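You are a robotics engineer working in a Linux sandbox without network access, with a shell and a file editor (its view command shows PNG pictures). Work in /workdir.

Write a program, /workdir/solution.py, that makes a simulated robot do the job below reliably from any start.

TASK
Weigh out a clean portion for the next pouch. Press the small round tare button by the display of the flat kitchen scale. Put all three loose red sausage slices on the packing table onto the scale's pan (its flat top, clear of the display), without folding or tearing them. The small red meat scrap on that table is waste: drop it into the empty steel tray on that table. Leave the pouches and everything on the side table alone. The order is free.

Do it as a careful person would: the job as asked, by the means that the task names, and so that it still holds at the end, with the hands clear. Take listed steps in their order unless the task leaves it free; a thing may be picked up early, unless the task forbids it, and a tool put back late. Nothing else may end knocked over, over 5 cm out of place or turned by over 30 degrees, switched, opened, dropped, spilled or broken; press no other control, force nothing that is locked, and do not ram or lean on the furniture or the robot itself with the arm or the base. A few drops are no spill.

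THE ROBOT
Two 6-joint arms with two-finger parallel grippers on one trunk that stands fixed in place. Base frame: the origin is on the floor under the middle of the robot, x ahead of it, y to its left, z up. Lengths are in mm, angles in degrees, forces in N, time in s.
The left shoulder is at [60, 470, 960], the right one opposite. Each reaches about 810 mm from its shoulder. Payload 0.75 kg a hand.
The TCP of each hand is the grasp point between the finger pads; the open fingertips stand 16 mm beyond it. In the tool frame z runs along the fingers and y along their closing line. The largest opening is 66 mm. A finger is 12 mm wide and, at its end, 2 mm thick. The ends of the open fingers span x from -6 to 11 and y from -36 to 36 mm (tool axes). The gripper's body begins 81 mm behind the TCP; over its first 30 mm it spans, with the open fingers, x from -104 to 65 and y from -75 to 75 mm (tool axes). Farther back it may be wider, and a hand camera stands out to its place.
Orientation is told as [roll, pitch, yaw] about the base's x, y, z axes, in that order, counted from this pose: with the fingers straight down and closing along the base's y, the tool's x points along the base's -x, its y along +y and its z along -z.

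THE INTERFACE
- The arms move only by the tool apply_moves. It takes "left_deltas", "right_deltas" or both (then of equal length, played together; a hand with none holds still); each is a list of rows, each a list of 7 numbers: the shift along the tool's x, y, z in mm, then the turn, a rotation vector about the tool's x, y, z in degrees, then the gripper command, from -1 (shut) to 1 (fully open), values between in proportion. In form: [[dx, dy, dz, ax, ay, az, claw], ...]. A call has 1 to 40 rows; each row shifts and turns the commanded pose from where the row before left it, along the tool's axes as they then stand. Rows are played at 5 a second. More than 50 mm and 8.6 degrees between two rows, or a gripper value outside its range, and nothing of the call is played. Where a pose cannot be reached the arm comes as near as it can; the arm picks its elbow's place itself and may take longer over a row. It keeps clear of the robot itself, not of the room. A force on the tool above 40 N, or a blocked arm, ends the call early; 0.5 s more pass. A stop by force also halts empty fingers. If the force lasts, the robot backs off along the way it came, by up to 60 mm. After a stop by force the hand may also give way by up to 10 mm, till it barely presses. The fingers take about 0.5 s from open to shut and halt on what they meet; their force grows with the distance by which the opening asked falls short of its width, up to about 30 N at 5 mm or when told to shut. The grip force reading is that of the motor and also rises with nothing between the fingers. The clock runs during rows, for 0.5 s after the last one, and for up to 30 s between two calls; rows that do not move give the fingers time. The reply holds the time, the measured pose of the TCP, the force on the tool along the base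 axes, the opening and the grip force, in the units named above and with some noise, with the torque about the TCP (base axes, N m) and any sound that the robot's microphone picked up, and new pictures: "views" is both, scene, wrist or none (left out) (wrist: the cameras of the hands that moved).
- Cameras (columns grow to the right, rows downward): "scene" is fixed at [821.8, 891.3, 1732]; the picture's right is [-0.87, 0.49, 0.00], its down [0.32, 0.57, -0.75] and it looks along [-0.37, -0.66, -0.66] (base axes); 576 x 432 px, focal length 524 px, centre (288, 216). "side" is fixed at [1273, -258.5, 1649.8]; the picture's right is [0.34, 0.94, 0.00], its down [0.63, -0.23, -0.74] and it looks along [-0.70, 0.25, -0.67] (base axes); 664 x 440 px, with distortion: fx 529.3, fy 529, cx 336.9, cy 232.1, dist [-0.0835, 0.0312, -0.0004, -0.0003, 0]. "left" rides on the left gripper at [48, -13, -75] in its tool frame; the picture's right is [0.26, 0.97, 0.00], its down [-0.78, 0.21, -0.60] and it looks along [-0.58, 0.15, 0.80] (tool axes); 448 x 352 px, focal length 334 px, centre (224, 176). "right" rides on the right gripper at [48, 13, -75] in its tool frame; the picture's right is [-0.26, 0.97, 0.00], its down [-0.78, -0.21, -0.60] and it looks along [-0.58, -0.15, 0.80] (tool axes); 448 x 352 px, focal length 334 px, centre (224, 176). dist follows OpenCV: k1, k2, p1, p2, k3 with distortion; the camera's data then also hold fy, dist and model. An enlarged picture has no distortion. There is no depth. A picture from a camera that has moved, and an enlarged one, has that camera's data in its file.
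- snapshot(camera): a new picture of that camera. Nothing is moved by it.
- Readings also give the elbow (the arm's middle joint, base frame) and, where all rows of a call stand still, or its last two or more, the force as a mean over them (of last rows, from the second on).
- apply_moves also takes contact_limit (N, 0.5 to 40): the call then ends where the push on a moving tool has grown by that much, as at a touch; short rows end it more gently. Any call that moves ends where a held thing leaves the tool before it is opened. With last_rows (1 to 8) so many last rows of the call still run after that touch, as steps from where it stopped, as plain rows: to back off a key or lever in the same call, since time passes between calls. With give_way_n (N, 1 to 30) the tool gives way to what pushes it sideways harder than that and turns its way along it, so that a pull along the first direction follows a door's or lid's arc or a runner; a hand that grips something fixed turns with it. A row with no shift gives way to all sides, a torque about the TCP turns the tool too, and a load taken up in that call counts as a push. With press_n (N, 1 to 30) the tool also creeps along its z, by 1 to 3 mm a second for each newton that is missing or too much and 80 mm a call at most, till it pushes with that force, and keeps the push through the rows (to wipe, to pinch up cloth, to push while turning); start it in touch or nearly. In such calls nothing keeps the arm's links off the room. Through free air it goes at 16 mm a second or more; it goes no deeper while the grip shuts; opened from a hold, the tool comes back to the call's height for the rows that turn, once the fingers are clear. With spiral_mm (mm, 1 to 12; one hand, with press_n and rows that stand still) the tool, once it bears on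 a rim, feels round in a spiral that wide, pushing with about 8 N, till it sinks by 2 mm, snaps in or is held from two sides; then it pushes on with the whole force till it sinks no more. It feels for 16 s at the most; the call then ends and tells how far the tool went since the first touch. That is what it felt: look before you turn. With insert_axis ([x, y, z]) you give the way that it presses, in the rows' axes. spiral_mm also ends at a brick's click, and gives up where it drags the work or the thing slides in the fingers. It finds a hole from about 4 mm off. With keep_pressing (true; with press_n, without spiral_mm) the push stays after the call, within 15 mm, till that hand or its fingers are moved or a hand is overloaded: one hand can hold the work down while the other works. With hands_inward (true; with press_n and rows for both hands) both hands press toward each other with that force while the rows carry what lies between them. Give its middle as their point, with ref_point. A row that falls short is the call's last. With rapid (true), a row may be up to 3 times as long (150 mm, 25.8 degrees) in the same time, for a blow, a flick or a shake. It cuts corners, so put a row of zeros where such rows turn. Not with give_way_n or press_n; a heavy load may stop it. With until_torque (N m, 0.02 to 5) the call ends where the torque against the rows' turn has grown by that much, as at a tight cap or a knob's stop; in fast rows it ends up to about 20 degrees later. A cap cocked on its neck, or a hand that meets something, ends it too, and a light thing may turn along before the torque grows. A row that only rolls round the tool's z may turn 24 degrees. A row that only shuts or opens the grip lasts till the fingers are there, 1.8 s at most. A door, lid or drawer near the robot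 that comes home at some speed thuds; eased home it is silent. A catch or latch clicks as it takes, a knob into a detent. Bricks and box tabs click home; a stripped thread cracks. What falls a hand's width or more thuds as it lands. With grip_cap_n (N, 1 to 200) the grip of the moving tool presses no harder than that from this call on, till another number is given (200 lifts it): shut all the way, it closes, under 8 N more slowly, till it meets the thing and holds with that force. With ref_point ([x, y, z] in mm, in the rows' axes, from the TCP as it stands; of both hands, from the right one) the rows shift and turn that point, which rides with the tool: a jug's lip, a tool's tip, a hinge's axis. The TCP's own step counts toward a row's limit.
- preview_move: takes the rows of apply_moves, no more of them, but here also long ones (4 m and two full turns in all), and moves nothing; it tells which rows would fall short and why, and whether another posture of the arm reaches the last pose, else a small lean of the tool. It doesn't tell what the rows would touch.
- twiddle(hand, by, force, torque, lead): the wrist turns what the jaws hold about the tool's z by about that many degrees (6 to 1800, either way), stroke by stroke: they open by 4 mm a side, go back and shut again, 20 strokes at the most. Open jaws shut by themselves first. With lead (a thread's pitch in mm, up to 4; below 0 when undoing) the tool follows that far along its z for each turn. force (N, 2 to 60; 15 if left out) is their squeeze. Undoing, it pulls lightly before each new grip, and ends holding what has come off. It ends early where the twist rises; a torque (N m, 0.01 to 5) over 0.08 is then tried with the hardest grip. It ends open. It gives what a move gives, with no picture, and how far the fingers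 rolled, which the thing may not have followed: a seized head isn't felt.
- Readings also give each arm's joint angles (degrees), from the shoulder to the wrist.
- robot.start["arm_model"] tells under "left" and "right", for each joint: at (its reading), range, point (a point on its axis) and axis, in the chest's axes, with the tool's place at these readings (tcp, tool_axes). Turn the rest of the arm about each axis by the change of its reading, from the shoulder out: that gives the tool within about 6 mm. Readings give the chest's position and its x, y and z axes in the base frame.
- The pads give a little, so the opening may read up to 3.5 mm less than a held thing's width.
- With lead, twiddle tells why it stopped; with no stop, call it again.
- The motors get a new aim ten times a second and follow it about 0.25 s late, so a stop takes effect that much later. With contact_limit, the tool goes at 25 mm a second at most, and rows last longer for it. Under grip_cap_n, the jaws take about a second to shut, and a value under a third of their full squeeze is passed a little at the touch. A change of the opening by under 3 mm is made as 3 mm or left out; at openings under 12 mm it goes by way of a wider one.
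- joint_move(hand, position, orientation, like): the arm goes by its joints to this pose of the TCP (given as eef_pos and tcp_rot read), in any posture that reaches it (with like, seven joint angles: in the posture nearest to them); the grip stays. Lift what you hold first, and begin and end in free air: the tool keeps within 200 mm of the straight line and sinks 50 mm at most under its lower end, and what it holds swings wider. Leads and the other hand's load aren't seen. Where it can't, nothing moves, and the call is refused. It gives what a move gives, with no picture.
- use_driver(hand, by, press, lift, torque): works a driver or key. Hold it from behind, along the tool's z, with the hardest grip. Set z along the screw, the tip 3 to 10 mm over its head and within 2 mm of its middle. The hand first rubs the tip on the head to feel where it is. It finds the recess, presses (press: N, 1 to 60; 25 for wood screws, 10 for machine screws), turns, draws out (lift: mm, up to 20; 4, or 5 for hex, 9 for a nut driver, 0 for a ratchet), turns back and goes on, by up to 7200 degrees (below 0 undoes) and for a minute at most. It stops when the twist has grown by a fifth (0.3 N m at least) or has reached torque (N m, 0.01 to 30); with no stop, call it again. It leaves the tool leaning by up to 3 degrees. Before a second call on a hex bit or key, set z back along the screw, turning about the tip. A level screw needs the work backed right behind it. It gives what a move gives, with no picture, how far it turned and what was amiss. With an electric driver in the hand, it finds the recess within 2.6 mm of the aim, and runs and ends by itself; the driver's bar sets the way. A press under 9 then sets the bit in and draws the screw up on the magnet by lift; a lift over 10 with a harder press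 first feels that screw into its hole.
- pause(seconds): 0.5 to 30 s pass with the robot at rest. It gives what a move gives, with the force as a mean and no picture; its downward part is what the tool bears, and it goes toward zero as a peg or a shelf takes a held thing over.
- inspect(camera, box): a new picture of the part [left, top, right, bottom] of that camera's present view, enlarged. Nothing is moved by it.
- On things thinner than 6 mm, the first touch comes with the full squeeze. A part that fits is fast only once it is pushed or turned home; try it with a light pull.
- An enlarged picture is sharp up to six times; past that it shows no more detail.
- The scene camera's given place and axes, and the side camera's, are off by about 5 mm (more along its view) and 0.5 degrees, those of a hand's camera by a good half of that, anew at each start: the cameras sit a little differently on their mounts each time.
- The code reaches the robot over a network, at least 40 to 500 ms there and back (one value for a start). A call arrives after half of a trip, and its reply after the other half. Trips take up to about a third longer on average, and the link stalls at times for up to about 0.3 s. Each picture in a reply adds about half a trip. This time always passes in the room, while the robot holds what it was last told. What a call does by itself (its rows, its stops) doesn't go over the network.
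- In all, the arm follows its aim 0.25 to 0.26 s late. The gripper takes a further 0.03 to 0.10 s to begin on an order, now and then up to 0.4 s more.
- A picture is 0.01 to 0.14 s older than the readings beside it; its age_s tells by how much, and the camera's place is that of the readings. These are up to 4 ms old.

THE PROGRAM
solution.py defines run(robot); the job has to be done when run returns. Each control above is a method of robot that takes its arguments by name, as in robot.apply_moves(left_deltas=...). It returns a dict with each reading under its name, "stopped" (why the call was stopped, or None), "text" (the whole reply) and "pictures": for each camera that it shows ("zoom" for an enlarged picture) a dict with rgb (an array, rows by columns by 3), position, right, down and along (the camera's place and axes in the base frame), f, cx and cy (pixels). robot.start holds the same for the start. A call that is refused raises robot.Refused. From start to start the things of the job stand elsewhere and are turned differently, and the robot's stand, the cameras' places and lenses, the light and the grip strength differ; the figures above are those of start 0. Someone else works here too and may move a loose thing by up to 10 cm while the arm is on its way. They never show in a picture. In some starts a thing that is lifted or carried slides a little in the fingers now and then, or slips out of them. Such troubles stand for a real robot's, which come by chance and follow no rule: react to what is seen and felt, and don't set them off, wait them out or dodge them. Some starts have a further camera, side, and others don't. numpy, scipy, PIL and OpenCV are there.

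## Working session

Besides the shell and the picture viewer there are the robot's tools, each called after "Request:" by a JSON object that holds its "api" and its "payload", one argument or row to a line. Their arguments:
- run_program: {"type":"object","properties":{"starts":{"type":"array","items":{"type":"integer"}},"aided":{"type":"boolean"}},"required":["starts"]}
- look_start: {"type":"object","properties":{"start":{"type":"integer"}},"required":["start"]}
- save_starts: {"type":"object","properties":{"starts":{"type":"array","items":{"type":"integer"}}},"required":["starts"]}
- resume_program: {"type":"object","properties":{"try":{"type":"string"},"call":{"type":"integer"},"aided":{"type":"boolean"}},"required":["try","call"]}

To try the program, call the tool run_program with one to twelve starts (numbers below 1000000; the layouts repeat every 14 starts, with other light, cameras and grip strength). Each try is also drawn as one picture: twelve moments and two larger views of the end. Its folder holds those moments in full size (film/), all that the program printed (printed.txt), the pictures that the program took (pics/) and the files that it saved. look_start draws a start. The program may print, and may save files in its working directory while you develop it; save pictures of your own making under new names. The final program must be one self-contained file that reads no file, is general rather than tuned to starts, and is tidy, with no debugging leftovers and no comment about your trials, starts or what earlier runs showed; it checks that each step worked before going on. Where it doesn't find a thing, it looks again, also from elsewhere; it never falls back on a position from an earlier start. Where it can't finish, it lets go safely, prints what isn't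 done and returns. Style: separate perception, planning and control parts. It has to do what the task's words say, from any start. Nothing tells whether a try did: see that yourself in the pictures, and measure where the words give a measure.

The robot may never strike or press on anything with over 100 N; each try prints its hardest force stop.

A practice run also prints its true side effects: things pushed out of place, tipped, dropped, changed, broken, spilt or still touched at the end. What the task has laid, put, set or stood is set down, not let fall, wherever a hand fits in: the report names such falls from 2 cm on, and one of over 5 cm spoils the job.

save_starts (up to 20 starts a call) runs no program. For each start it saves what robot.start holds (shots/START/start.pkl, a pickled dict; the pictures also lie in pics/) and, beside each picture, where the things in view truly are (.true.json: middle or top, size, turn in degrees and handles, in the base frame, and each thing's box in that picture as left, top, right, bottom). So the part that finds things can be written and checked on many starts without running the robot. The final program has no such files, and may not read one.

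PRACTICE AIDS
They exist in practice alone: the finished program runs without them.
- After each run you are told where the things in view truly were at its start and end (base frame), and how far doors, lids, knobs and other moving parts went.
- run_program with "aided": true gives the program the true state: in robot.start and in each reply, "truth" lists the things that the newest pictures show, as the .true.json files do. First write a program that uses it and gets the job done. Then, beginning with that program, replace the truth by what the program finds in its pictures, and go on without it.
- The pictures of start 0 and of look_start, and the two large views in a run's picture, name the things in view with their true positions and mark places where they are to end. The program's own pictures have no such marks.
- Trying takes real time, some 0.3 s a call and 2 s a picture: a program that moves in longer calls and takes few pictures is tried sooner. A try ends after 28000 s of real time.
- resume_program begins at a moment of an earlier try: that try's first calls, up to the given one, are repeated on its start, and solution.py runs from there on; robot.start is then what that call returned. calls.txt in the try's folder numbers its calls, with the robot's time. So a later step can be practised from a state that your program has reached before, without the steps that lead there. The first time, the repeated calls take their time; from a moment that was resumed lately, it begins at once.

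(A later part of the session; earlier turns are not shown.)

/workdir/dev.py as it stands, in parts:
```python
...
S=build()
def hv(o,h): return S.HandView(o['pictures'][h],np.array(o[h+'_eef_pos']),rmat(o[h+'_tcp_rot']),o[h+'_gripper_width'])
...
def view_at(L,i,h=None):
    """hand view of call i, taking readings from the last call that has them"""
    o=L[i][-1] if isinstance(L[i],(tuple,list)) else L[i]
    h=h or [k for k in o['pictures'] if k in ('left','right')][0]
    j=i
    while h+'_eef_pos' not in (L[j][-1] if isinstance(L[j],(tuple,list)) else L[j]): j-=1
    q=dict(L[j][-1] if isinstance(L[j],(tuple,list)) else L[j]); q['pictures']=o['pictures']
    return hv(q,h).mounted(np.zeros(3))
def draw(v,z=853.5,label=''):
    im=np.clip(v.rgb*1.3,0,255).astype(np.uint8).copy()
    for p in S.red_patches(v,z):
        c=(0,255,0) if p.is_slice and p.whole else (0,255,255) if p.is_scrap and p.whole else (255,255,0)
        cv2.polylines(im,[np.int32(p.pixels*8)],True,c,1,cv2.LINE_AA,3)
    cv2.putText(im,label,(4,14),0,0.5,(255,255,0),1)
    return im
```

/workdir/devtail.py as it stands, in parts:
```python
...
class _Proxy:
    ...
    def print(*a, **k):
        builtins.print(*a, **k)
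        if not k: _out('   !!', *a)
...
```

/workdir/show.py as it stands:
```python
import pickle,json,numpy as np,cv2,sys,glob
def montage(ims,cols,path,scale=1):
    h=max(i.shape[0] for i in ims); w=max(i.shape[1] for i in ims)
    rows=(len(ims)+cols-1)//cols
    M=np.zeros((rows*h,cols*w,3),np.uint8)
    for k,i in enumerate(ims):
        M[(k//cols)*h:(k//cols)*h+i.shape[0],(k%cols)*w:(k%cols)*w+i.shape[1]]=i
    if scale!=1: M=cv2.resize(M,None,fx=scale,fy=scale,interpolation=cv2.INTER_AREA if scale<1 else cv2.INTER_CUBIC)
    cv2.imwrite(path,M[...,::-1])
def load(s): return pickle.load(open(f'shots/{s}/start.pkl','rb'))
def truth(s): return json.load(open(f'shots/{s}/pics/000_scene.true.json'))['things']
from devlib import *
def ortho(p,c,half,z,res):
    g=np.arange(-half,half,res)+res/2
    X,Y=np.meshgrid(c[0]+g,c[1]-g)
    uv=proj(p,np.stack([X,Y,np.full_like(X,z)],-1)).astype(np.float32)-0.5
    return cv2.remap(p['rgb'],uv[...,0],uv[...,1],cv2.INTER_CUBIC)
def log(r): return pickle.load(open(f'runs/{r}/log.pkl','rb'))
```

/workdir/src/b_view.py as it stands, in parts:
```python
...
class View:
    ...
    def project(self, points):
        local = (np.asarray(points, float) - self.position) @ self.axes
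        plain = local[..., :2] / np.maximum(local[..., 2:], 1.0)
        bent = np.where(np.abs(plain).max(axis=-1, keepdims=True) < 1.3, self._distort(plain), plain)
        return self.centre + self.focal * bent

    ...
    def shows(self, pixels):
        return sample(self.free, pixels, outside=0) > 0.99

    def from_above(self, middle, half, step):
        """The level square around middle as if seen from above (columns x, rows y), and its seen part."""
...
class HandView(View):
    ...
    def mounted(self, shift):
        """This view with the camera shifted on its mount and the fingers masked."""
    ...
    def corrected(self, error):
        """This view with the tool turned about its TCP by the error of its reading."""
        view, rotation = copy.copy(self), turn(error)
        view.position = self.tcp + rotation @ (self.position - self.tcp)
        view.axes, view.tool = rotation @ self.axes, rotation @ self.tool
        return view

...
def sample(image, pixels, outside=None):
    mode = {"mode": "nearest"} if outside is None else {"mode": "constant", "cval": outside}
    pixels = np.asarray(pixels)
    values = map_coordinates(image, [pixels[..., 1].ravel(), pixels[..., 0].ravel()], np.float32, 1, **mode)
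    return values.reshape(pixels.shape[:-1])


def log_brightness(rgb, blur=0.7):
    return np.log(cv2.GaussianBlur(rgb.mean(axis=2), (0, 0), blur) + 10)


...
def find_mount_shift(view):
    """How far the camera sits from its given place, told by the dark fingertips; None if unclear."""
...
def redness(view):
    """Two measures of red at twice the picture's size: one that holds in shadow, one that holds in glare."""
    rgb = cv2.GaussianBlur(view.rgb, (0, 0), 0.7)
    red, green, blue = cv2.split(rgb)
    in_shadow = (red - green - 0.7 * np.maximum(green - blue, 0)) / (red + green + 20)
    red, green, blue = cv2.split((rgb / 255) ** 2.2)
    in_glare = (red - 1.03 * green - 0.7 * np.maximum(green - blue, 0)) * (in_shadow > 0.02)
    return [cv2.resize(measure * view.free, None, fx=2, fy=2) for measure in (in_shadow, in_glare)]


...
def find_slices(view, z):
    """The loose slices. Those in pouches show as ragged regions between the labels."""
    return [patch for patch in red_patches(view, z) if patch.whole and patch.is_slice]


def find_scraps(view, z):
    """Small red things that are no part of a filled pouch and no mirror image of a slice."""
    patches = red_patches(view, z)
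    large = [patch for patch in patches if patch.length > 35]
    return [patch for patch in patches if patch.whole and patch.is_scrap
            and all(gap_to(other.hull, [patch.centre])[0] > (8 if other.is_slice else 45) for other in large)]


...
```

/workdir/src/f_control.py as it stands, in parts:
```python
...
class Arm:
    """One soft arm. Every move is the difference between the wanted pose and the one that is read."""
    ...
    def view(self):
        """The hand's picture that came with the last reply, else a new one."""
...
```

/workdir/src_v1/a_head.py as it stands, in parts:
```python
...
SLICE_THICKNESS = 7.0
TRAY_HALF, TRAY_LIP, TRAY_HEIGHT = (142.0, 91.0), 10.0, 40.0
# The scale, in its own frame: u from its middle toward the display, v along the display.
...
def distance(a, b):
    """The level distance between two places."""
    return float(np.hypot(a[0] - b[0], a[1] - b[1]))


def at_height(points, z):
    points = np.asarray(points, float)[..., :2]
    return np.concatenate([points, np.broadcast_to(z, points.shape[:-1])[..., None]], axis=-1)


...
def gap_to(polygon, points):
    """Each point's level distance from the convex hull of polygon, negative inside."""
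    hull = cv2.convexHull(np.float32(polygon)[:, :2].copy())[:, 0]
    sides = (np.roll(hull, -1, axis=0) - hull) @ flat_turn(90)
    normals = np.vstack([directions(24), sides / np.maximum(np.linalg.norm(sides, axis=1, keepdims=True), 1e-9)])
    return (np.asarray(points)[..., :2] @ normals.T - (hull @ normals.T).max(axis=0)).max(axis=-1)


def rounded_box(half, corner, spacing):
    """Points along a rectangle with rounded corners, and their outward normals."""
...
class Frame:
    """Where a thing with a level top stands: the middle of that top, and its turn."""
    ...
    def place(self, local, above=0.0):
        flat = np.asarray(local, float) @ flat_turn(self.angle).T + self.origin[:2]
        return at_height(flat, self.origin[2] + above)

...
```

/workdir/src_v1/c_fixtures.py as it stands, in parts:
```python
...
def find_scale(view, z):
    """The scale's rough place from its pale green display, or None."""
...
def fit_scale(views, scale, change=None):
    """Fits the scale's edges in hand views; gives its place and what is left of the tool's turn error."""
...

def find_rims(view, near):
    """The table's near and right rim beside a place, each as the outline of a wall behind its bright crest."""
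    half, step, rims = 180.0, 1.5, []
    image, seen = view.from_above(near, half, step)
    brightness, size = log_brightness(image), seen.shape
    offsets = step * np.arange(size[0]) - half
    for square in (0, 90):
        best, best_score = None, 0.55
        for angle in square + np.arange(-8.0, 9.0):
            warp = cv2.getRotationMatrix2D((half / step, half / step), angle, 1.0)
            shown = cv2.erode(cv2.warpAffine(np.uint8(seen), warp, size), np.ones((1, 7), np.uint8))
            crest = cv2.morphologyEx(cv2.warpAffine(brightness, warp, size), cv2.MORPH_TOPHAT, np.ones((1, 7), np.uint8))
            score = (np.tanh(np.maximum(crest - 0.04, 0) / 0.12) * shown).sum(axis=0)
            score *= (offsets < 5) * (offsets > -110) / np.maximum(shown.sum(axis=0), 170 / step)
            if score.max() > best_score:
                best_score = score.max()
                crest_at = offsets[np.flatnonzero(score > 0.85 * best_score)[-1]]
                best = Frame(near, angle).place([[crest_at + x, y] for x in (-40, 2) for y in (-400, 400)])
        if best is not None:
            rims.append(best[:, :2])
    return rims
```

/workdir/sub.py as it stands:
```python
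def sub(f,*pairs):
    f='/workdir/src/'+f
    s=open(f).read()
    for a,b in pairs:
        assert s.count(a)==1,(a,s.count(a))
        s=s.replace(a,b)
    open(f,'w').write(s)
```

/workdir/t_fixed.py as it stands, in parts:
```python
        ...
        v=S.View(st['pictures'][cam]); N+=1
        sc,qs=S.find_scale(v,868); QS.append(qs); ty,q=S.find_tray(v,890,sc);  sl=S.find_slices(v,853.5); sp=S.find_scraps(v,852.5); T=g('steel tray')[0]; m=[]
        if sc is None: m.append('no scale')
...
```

```bash
cd /workdir && ls runs/013_start1/pics | head -5; cat > t.py <<'E'
from dev import *
import re
for r in ('013_start1','013_start0'):
    L=log(r); a=S.Arm.__new__(S.Arm)
    shifts=[s for s in (S.find_mount_shift(hv(L[i][2],'left')) for i in (0,3,6,7)) if s is not None]; sh=np.median(shifts,axis=0); print(r,'mount',sh)
    sc=None; ch=np.zeros(3)
    for i,(tag,k,o) in enumerate(L):
        if 'left' in o.get('pictures',{}) and 'left_eef_pos' in o and i>0 and o['left_gripper_width']>60:
            v=hv(o,'left').mounted(sh)
            if sc is None: sc=S.find_scale(v,868)[0]
            try:
                s2,c2=S.fit_scale([v],sc,ch); s2,c2=S.fit_scale([v],s2,c2)
            except S.Trouble: print(i,tag[:30],'-'); continue
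            if 'locate_scale' in tag: sc,ch=s2,c2
            sl=[p.centre for p in S.find_slices(v.corrected(c2),s2.origin[2]-14.5) if p.centre[0]<450]
            print(i,tag[5:28],np.round(o['left_eef_pos']),np.round(o['left_tcp_rot']),'scale',s2.origin,round(s2.angle-360,1),'err',c2,sl)
E
python3 t.py
```

```text
000_left.json
000_left.png
000_right.json
000_right.png
000_scene.json
013_start1 mount [-3.5 -2.  -0.9]
3 travel<look<locate_scal [ 421.  252. 1076.] [ 0. -1. -0.] scale [546.  278.7 858.1] -0.8 err [-4.6  5.2  0. ] []
6 travel<tare [ 497.  315. 1017.] [  6. -25. -16.] scale [547.7 270.1 868. ] -2.3 err [-5.6  3.   0. ] []
7 tare [559. 300. 953.] [  6. -24. -16.] scale [557.5 295.7 830.9] -7.5 err [-1.2 10.4 -0. ] []
33 travel<look<locate_scal [ 416.  254. 1060.] [ 5. -3. -1.] scale [547.5 276.8 860.8] -1.3 err [-4.5  5.3 -0. ] []
36 travel<look<line_up [ 345.  240. 1033.] [  7.  11. -34.] scale [544.6 270.2 846.3] -1.7 err [-4.5  8.2 -0. ] [array([390.8, 320.5]), array([387.3, 235.9])]
38 travel<line_up<straddle [ 277.  349. 1043.] [  8. -18. -57.] scale [537.3 270.6 872.2] -1.6 err [-8.4  3.9  0.1] [array([386.7, 232.2])]
39 straddle<weigh [300. 322. 983.] [  7. -17. -57.] scale [535.5 263.  869.7] -2.9 err [-8.2  4.6  0.1] [array([385.9, 309.9]), array([385.2, 228.1])]
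40 straddle<weigh [335. 283. 922.] [  7. -16. -57.] scale [511.7 288.3 895. ] -9.3 err [-1.6 -0.5 -0.1] [array([367.7, 254.5])]
51 travel<look<locate_scal [ 424.  253. 1068.] [10. -5. -1.] scale [546.7 277.5 862.7] -1.3 err [-4.3  5.6 -0. ] []
54 travel<look<line_up [ 352.  237. 1036.] [  7.  10. -34.] scale [545.2 267.  851.2] -1.5 err [-5.9  7.4  0. ] [array([391.4, 314.5]), array([388.8, 231.5])]
56 travel<line_up<straddle [ 307.  312. 1044.] [  8.  -8. -56.] scale [547.6 267.7 871.6] -1.5 err [-7.   3.8  0.1] [array([392.8, 231.5])]
57 straddle<weigh [330. 290. 982.] [  7.  -8. -56.] scale [543.8 266.4 862.9] -3.3 err [-4.7  4.9  0.1] [array([390.3, 233.9])]
58 straddle<weigh [352. 265. 924.] [  7.  -7. -56.] scale [532.1 275.1 886.4] -8.1 err [-1.2 -0.3 -0.1] [array([382.8, 245.5])]
98 travel<look<locate_scal [ 416.  255. 1065.] [ 7. -5. -1.] scale [544.5 276.4 860.7] -1.1 err [-4.2  6.  -0. ] []
100 travel<look<line_up [ 353.  311. 1033.] [  6.   9. -23.] scale [547.7 272.  857.7] -1.6 err [-5.2  5.3  0. ] [array([365.7, 393.4]), array([392.7, 319. ])]
102 travel<line_up<straddle [ 317.  391. 1036.] [  7.  -5. -59.] scale [516.7 273.3 899.2] 2.3 err [-14.4   6.3   0.1] [array([368. , 309.6])]
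103 straddle<weigh [328. 376. 984.] [  8.  -5. -59.] scale [517.9 273.3 887.6] 2.8 err [-13.1   7.3  -0. ] [array([371. , 312.1])]
104 move<straddle<weigh -
143 travel<look<locate_scal [ 420.  252. 1066.] [ 9. -3. -2.] scale [544. 277. 861.] -1.0 err [-4.   6.2 -0. ] []
145 travel<look<line_up [ 444.  244. 1037.] [  6.  -2. -28.] scale [547.7 270.8 860.7] -0.9 err [-5.9  5.3  0. ] []
148 travel<look<locate_scal [ 420.  251. 1067.] [ 4. -7. -1.] scale [544.9 275.4 860.9] -0.8 err [-4.5  5.8 -0. ] []
151 travel<look<line_up [ 317.  386. 1037.] [  6.   7. -13.] scale [543.8 276.  862.9] -2.1 err [-5.5  3.7  0. ] [array([363.8, 394.6])]
153 move<travel<line_up<straddle -
154 move<straddle<weigh -
155 move<straddle<weigh -
195 travel<look<locate_scal [ 419.  249. 1067.] [10. -1. -3.] scale [543.6 277.8 860.6] -0.9 err [-3.8  6.2 -0. ] []
013_start0 mount [0.  1.2 5.5]
3 travel<look<locate_scal [ 406.  207. 1073.] [ 0. -5. -3.] scale [540.6 232.3 860.8] 1.0 err [ 0.7  3.4 -0. ] []
6 travel<tare [ 489.  280. 1018.] [  0. -24. -18.] scale [548.4 233.8 868.3] -1.7 err [1.3 1.1 0. ] []
7 tare [558. 267. 953.] [  0. -23. -18.] scale [547.7 229.2 866.8] -1.0 err [0.8 1.4 0. ] []
31 travel<look<locate_scal [ 400.  202. 1064.] [-1. -4.  2.] scale [539.9 231.9 861.5] 0.9 err [0.5 3.4 0. ] []
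34 travel<look<line_up [ 361.  187. 1035.] [  2.   9. -38.] scale [541.  233.2 861.4] 0.9 err [0.8 2.8 0. ] [array([386.3, 190. ])]
36 travel<line_up<straddle [ 301.  263. 1037.] [  2. -10. -53.] scale [541.  226.6 869.5] 0.4 err [-1.7  2.2  0. ] [array([386.6, 263.8]), array([388.7, 182.8])]
37 straddle<weigh [325. 236. 990.] [  3. -12. -53.] scale [539.3 231.2 859.7] 1.7 err [0.5 4.1 0. ] [array([386. , 185.4])]
38 move<straddle<weigh -
75 travel<look<locate_scal [ 400.  202. 1063.] [ 0. -4.  1.] scale [540.2 232.3 860.5] 0.9 err [0.8 3.7 0. ] []
77 travel<look<line_up [ 343.  270. 1038.] [  1.   9. -30.] scale [543.3 232.7 857. ] 0.3 err [-0.2  3.5 -0. ] [array([356. , 342.4]), array([387.1, 268.8])]
79 travel<line_up<straddle [ 316.  330. 1035.] [  2.  -5. -55.] scale [540.2 230.3 872.6] 0.3 err [-2.5  1.9  0. ] [array([387.5, 265.9])]
80 straddle<weigh [335. 314. 989.] [  3.  -7. -55.] scale [541.  225.4 871.6] 0.7 err [-3.   2.2  0. ] [array([387.8, 263.5])]
81 move<straddle<weigh -
118 travel<look<locate_scal [ 402.  204. 1069.] [ 1. -4.  2.] scale [540.5 231.8 861.6] 0.9 err [0.6 3.5 0. ] []
120 travel<look<line_up [ 317.  338. 1032.] [  0.  10. -20.] scale [539.3 226.8 875. ] 0.8 err [-3.9  2.4  0. ] [array([355.7, 331.5])]
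122 travel<line_up<straddle [ 304.  406. 1038.] [  3.  -2. -66.] scale [540.6 238.  871.8] 0.2 err [-1.8  1.6 -0. ] [array([359.2, 342.2])]
123 straddle<weigh [317. 388. 983.] [  4.  -3. -65.] scale [539.5 236.2 868.2] 0.2 err [-1.3  1.9 -0. ] [array([359.4, 341.1])]
124 move<straddle<weigh -
163 travel<look<locate_scal [ 405.  201. 1070.] [ 1. -4.  0.] scale [540.1 231.6 861.9] 1.0 err [0.6 3.6 0. ] []
```

```bash
cd /workdir && cat > t.py <<'E'
from dev import *
ims=[]; items=[]
for r in sorted(os.listdir('runs')):
    if r[:3] not in ('008','009','010','012','013') : continue
    L=log(r); n=0; lastp=None
    for i,e in enumerate(L):
        o=e[-1]
        if i and 'right' in o.get('pictures',{}) and 'right_eef_pos' in o and o['right_eef_pos'][2]>970 and o['right_gripper_width']>60:
            T=[t for t in o.get('truth',[]) if t['name']=='steel tray']
            key=np.r_[o['right_eef_pos'][:2],o['right_tcp_rot']]
            if T and (lastp is None or np.abs(key-lastp).max()>30):
                lastp=key; items.append((r,i,T[0]['centre'],T[0]['yaw']))
print(len(items)); pickle.dump(items,open('trayviews.pkl','wb'))
for r,i,c,yaw in items[::max(1,len(items)//15)][:15]:
    v=view_at(log(r),i,'right'); im,seen=v.from_above(np.array([c[0],c[1],890.]),190,1.1)
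    im=np.clip(im*seen[...,None],0,255).astype(np.uint8).copy(); cv2.putText(im,f'{r} {i}',(4,14),0,0.5,(255,255,0),1)
    ims.append(im)
montage(ims,5,'v/a.png',1)
E
python3 t.py
```

```text
55
```

View /workdir/v/a.png

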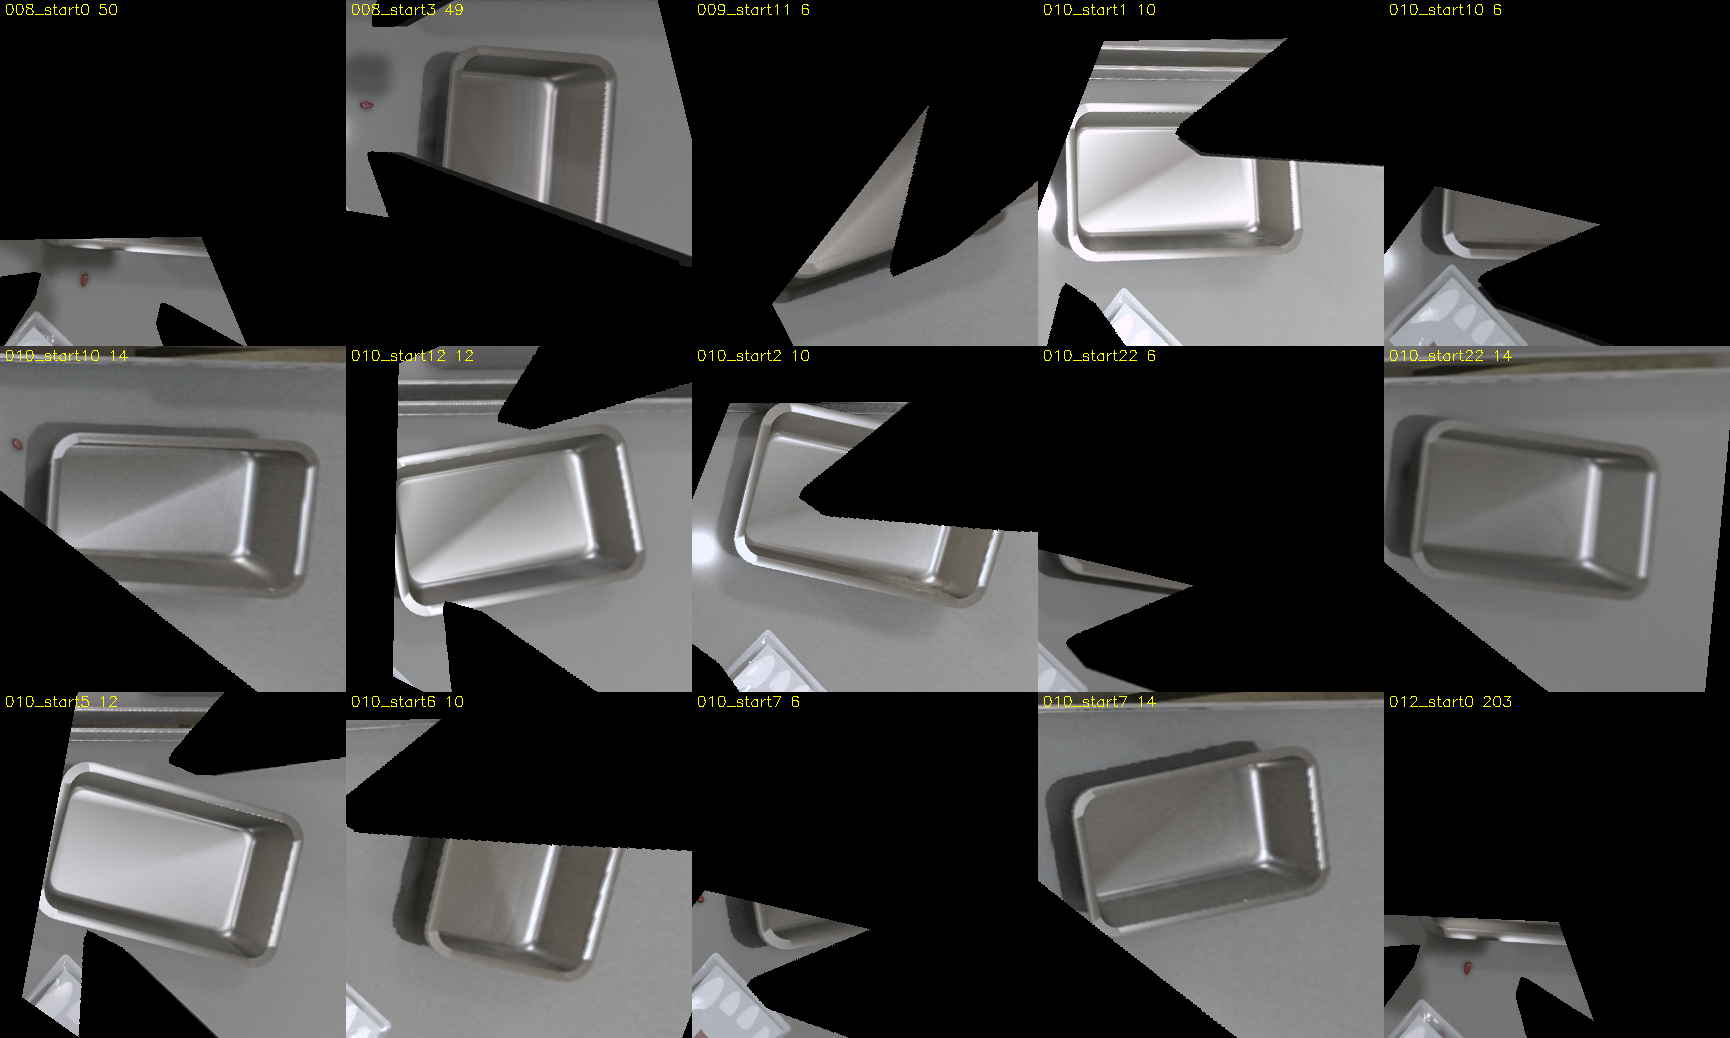

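```bash
cd /workdir && python3 - <<'E'
from sub import sub
sub('a_head.py',
 ("TRAY_HALF, TRAY_LIP, TRAY_HEIGHT = (142.0, 91.0), 10.0, 40.0","TRAY_HALF, TRAY_CORNER, TRAY_LIP, TRAY_HEIGHT = (142.0, 91.0), 25.0, 10.0, 40.0"))
sub('b_view.py',
 ("""    rgb = cv2.GaussianBlur(view.rgb, (0, 0), 0.7)
    red, green, blue = cv2.split(rgb)
""","""    rgb = cv2.GaussianBlur(view.rgb, (0, 0), 0.7)
    red, green, blue = cv2.split(rgb)
    telling = view.free * (green < 200)  # the colour of nearly white pixels is only the camera's cast
"""),
 ("cv2.resize(measure * view.free, None","cv2.resize(measure * telling, None"))
sub('c_fixtures.py',
 ("def find_rims(view, near):",'''def fit_tray(view, tray, near):
    """The tray shifted so that its lip beside a place lies on the edges in a view; unchanged if none show."""
    outline, normals = rounded_box(TRAY_HALF, TRAY_CORNER, 5)
    beside = np.linalg.norm(tray.place(outline)[:, :2] - near[:2], axis=1) < 150
    offsets = np.arange(-36.0, 37.0, 1.5)
    shifts = at_height(np.dstack(np.meshgrid(offsets, offsets)).reshape(-1, 1, 2), 0.0)
    pixels = [view.project(tray.place((outline - inset * normals)[beside]) + shifts)
              for inset in (-2, 2, TRAY_LIP - 2, TRAY_LIP + 2)]
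    outside, outer, inner, inside = (sample(log_brightness(view.rgb), ring) for ring in pixels)
    rises = np.array([outer - outside, inner - inside])
    strength = np.tanh(np.maximum(rises, -0.6 * rises) / 0.15).sum(axis=0)
    score = ((strength - 0.7) * view.shows(pixels[0]) * view.shows(pixels[-1])).sum(axis=1)
    score -= 0.05 * np.linalg.norm(shifts[:, 0], axis=1)
    return Frame(tray.origin + shifts[score.argmax(), 0], tray.angle) if score.max() > 4 else tray


def find_rims(view, near):'''))
E
cat > t.py <<'E'
from dev import *
items=pickle.load(open('trayviews.pkl','rb')); ims=[]
rng=np.random.default_rng(0)
for r,i,c,yaw in items:
    L=log(r); v=view_at(L,i,'right')
    T=[t for t in L[i][-1]['truth'] if 'scrap' in t['name']]
    if not T: continue
    sc=[p for p in S.find_scraps(v,852.5) if S.distance(p.centre,T[0]['centre'])<45]
    true=S.Frame(np.array([c[0],c[1],890.]),yaw); box=S.rounded_box(S.TRAY_HALF,25,10)[0]
    g=S.gap_to(true.place(box),[T[0]['centre']])[0]
    if not sc or g>120 or g<0: continue
    res=[]
    for k in range(4):
        f=S.fit_tray(v,S.Frame(true.origin+np.r_[rng.normal(0,8,2),0],yaw+rng.normal(0,1.5)),sc[0].centre)
        res.append(S.gap_to(f.place(box),[sc[0].centre])[0])
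    print(r,i,round(g,1),np.array(res)-g)
    im=draw(v,label=f'{r} {i}'); cv2.polylines(im,[np.int32(v.project(f.place(cv2.convexHull(np.float32(box))[:,0]))*8)],True,(255,0,255),1,cv2.LINE_AA,3); ims.append(im)
montage(ims[:16],4,'v/a.png',1)
E
python3 t.py
```

```text
008_start0 50 48.1 [6.6 5.8 2.5 5.6]
008_start13 48 98.9 [-5.9 -4.6 -4.3 -3.8]
008_start3 49 74.1 [-3.  -3.4 -3.4 -3.4]
008_start4 47 55.6 [-9.  -1.8 -1.6 -2.3]
008_start9 49 68.5 [-2.  -2.6  3.2  5.4]
010_start1 14 27.0 [-3.3  1.8 -0.6 -0.9]
010_start10 10 19.1 [1.1 3.8 4.1 3.8]
010_start10 14 19.1 [-5.9  0.1 -4.1 -5.4]
010_start12 10 116.4 [-2.5 -1.  -1.7 -1.6]
010_start12 14 116.4 [-4.8 -3.8 -1.9 -2.4]
010_start2 10 76.9 [ 1.  -0.9  0.3  0.6]
010_start5 10 46.0 [ 2.2 -0.2  2.4  2.3]
010_start5 14 46.0 [-1.  -2.3  2.5  3.5]
010_start7 10 38.0 [-0.9 -2.1 -3.8 -2.1]
010_start7 14 38.0 [-6.1 -5.6 -4.1 -4.8]
012_start0 200 48.1 [ 1.2  0.6  0.5 -0.8]
012_start0 202 48.1 [4.9 5.  4.9 6.1]
012_start0 203 48.1 [ 3.6 10.   4.4  6.2]
013_start0 169 48.1 [-0.  -0.6 -0.   1.1]
013_start0 171 48.1 [3.9 7.5 1.4 4.7]
013_start0 172 48.1 [6.3 5.8 3.6 3.5]
013_start1 208 27.0 [2.2 1.1 2.  1.7]
013_start3 192 74.1 [-5.3 -5.8 -4.7 -4.2]
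013_start3 195 74.1 [ -4.3  -3.2 -10.1  -4.5]
```

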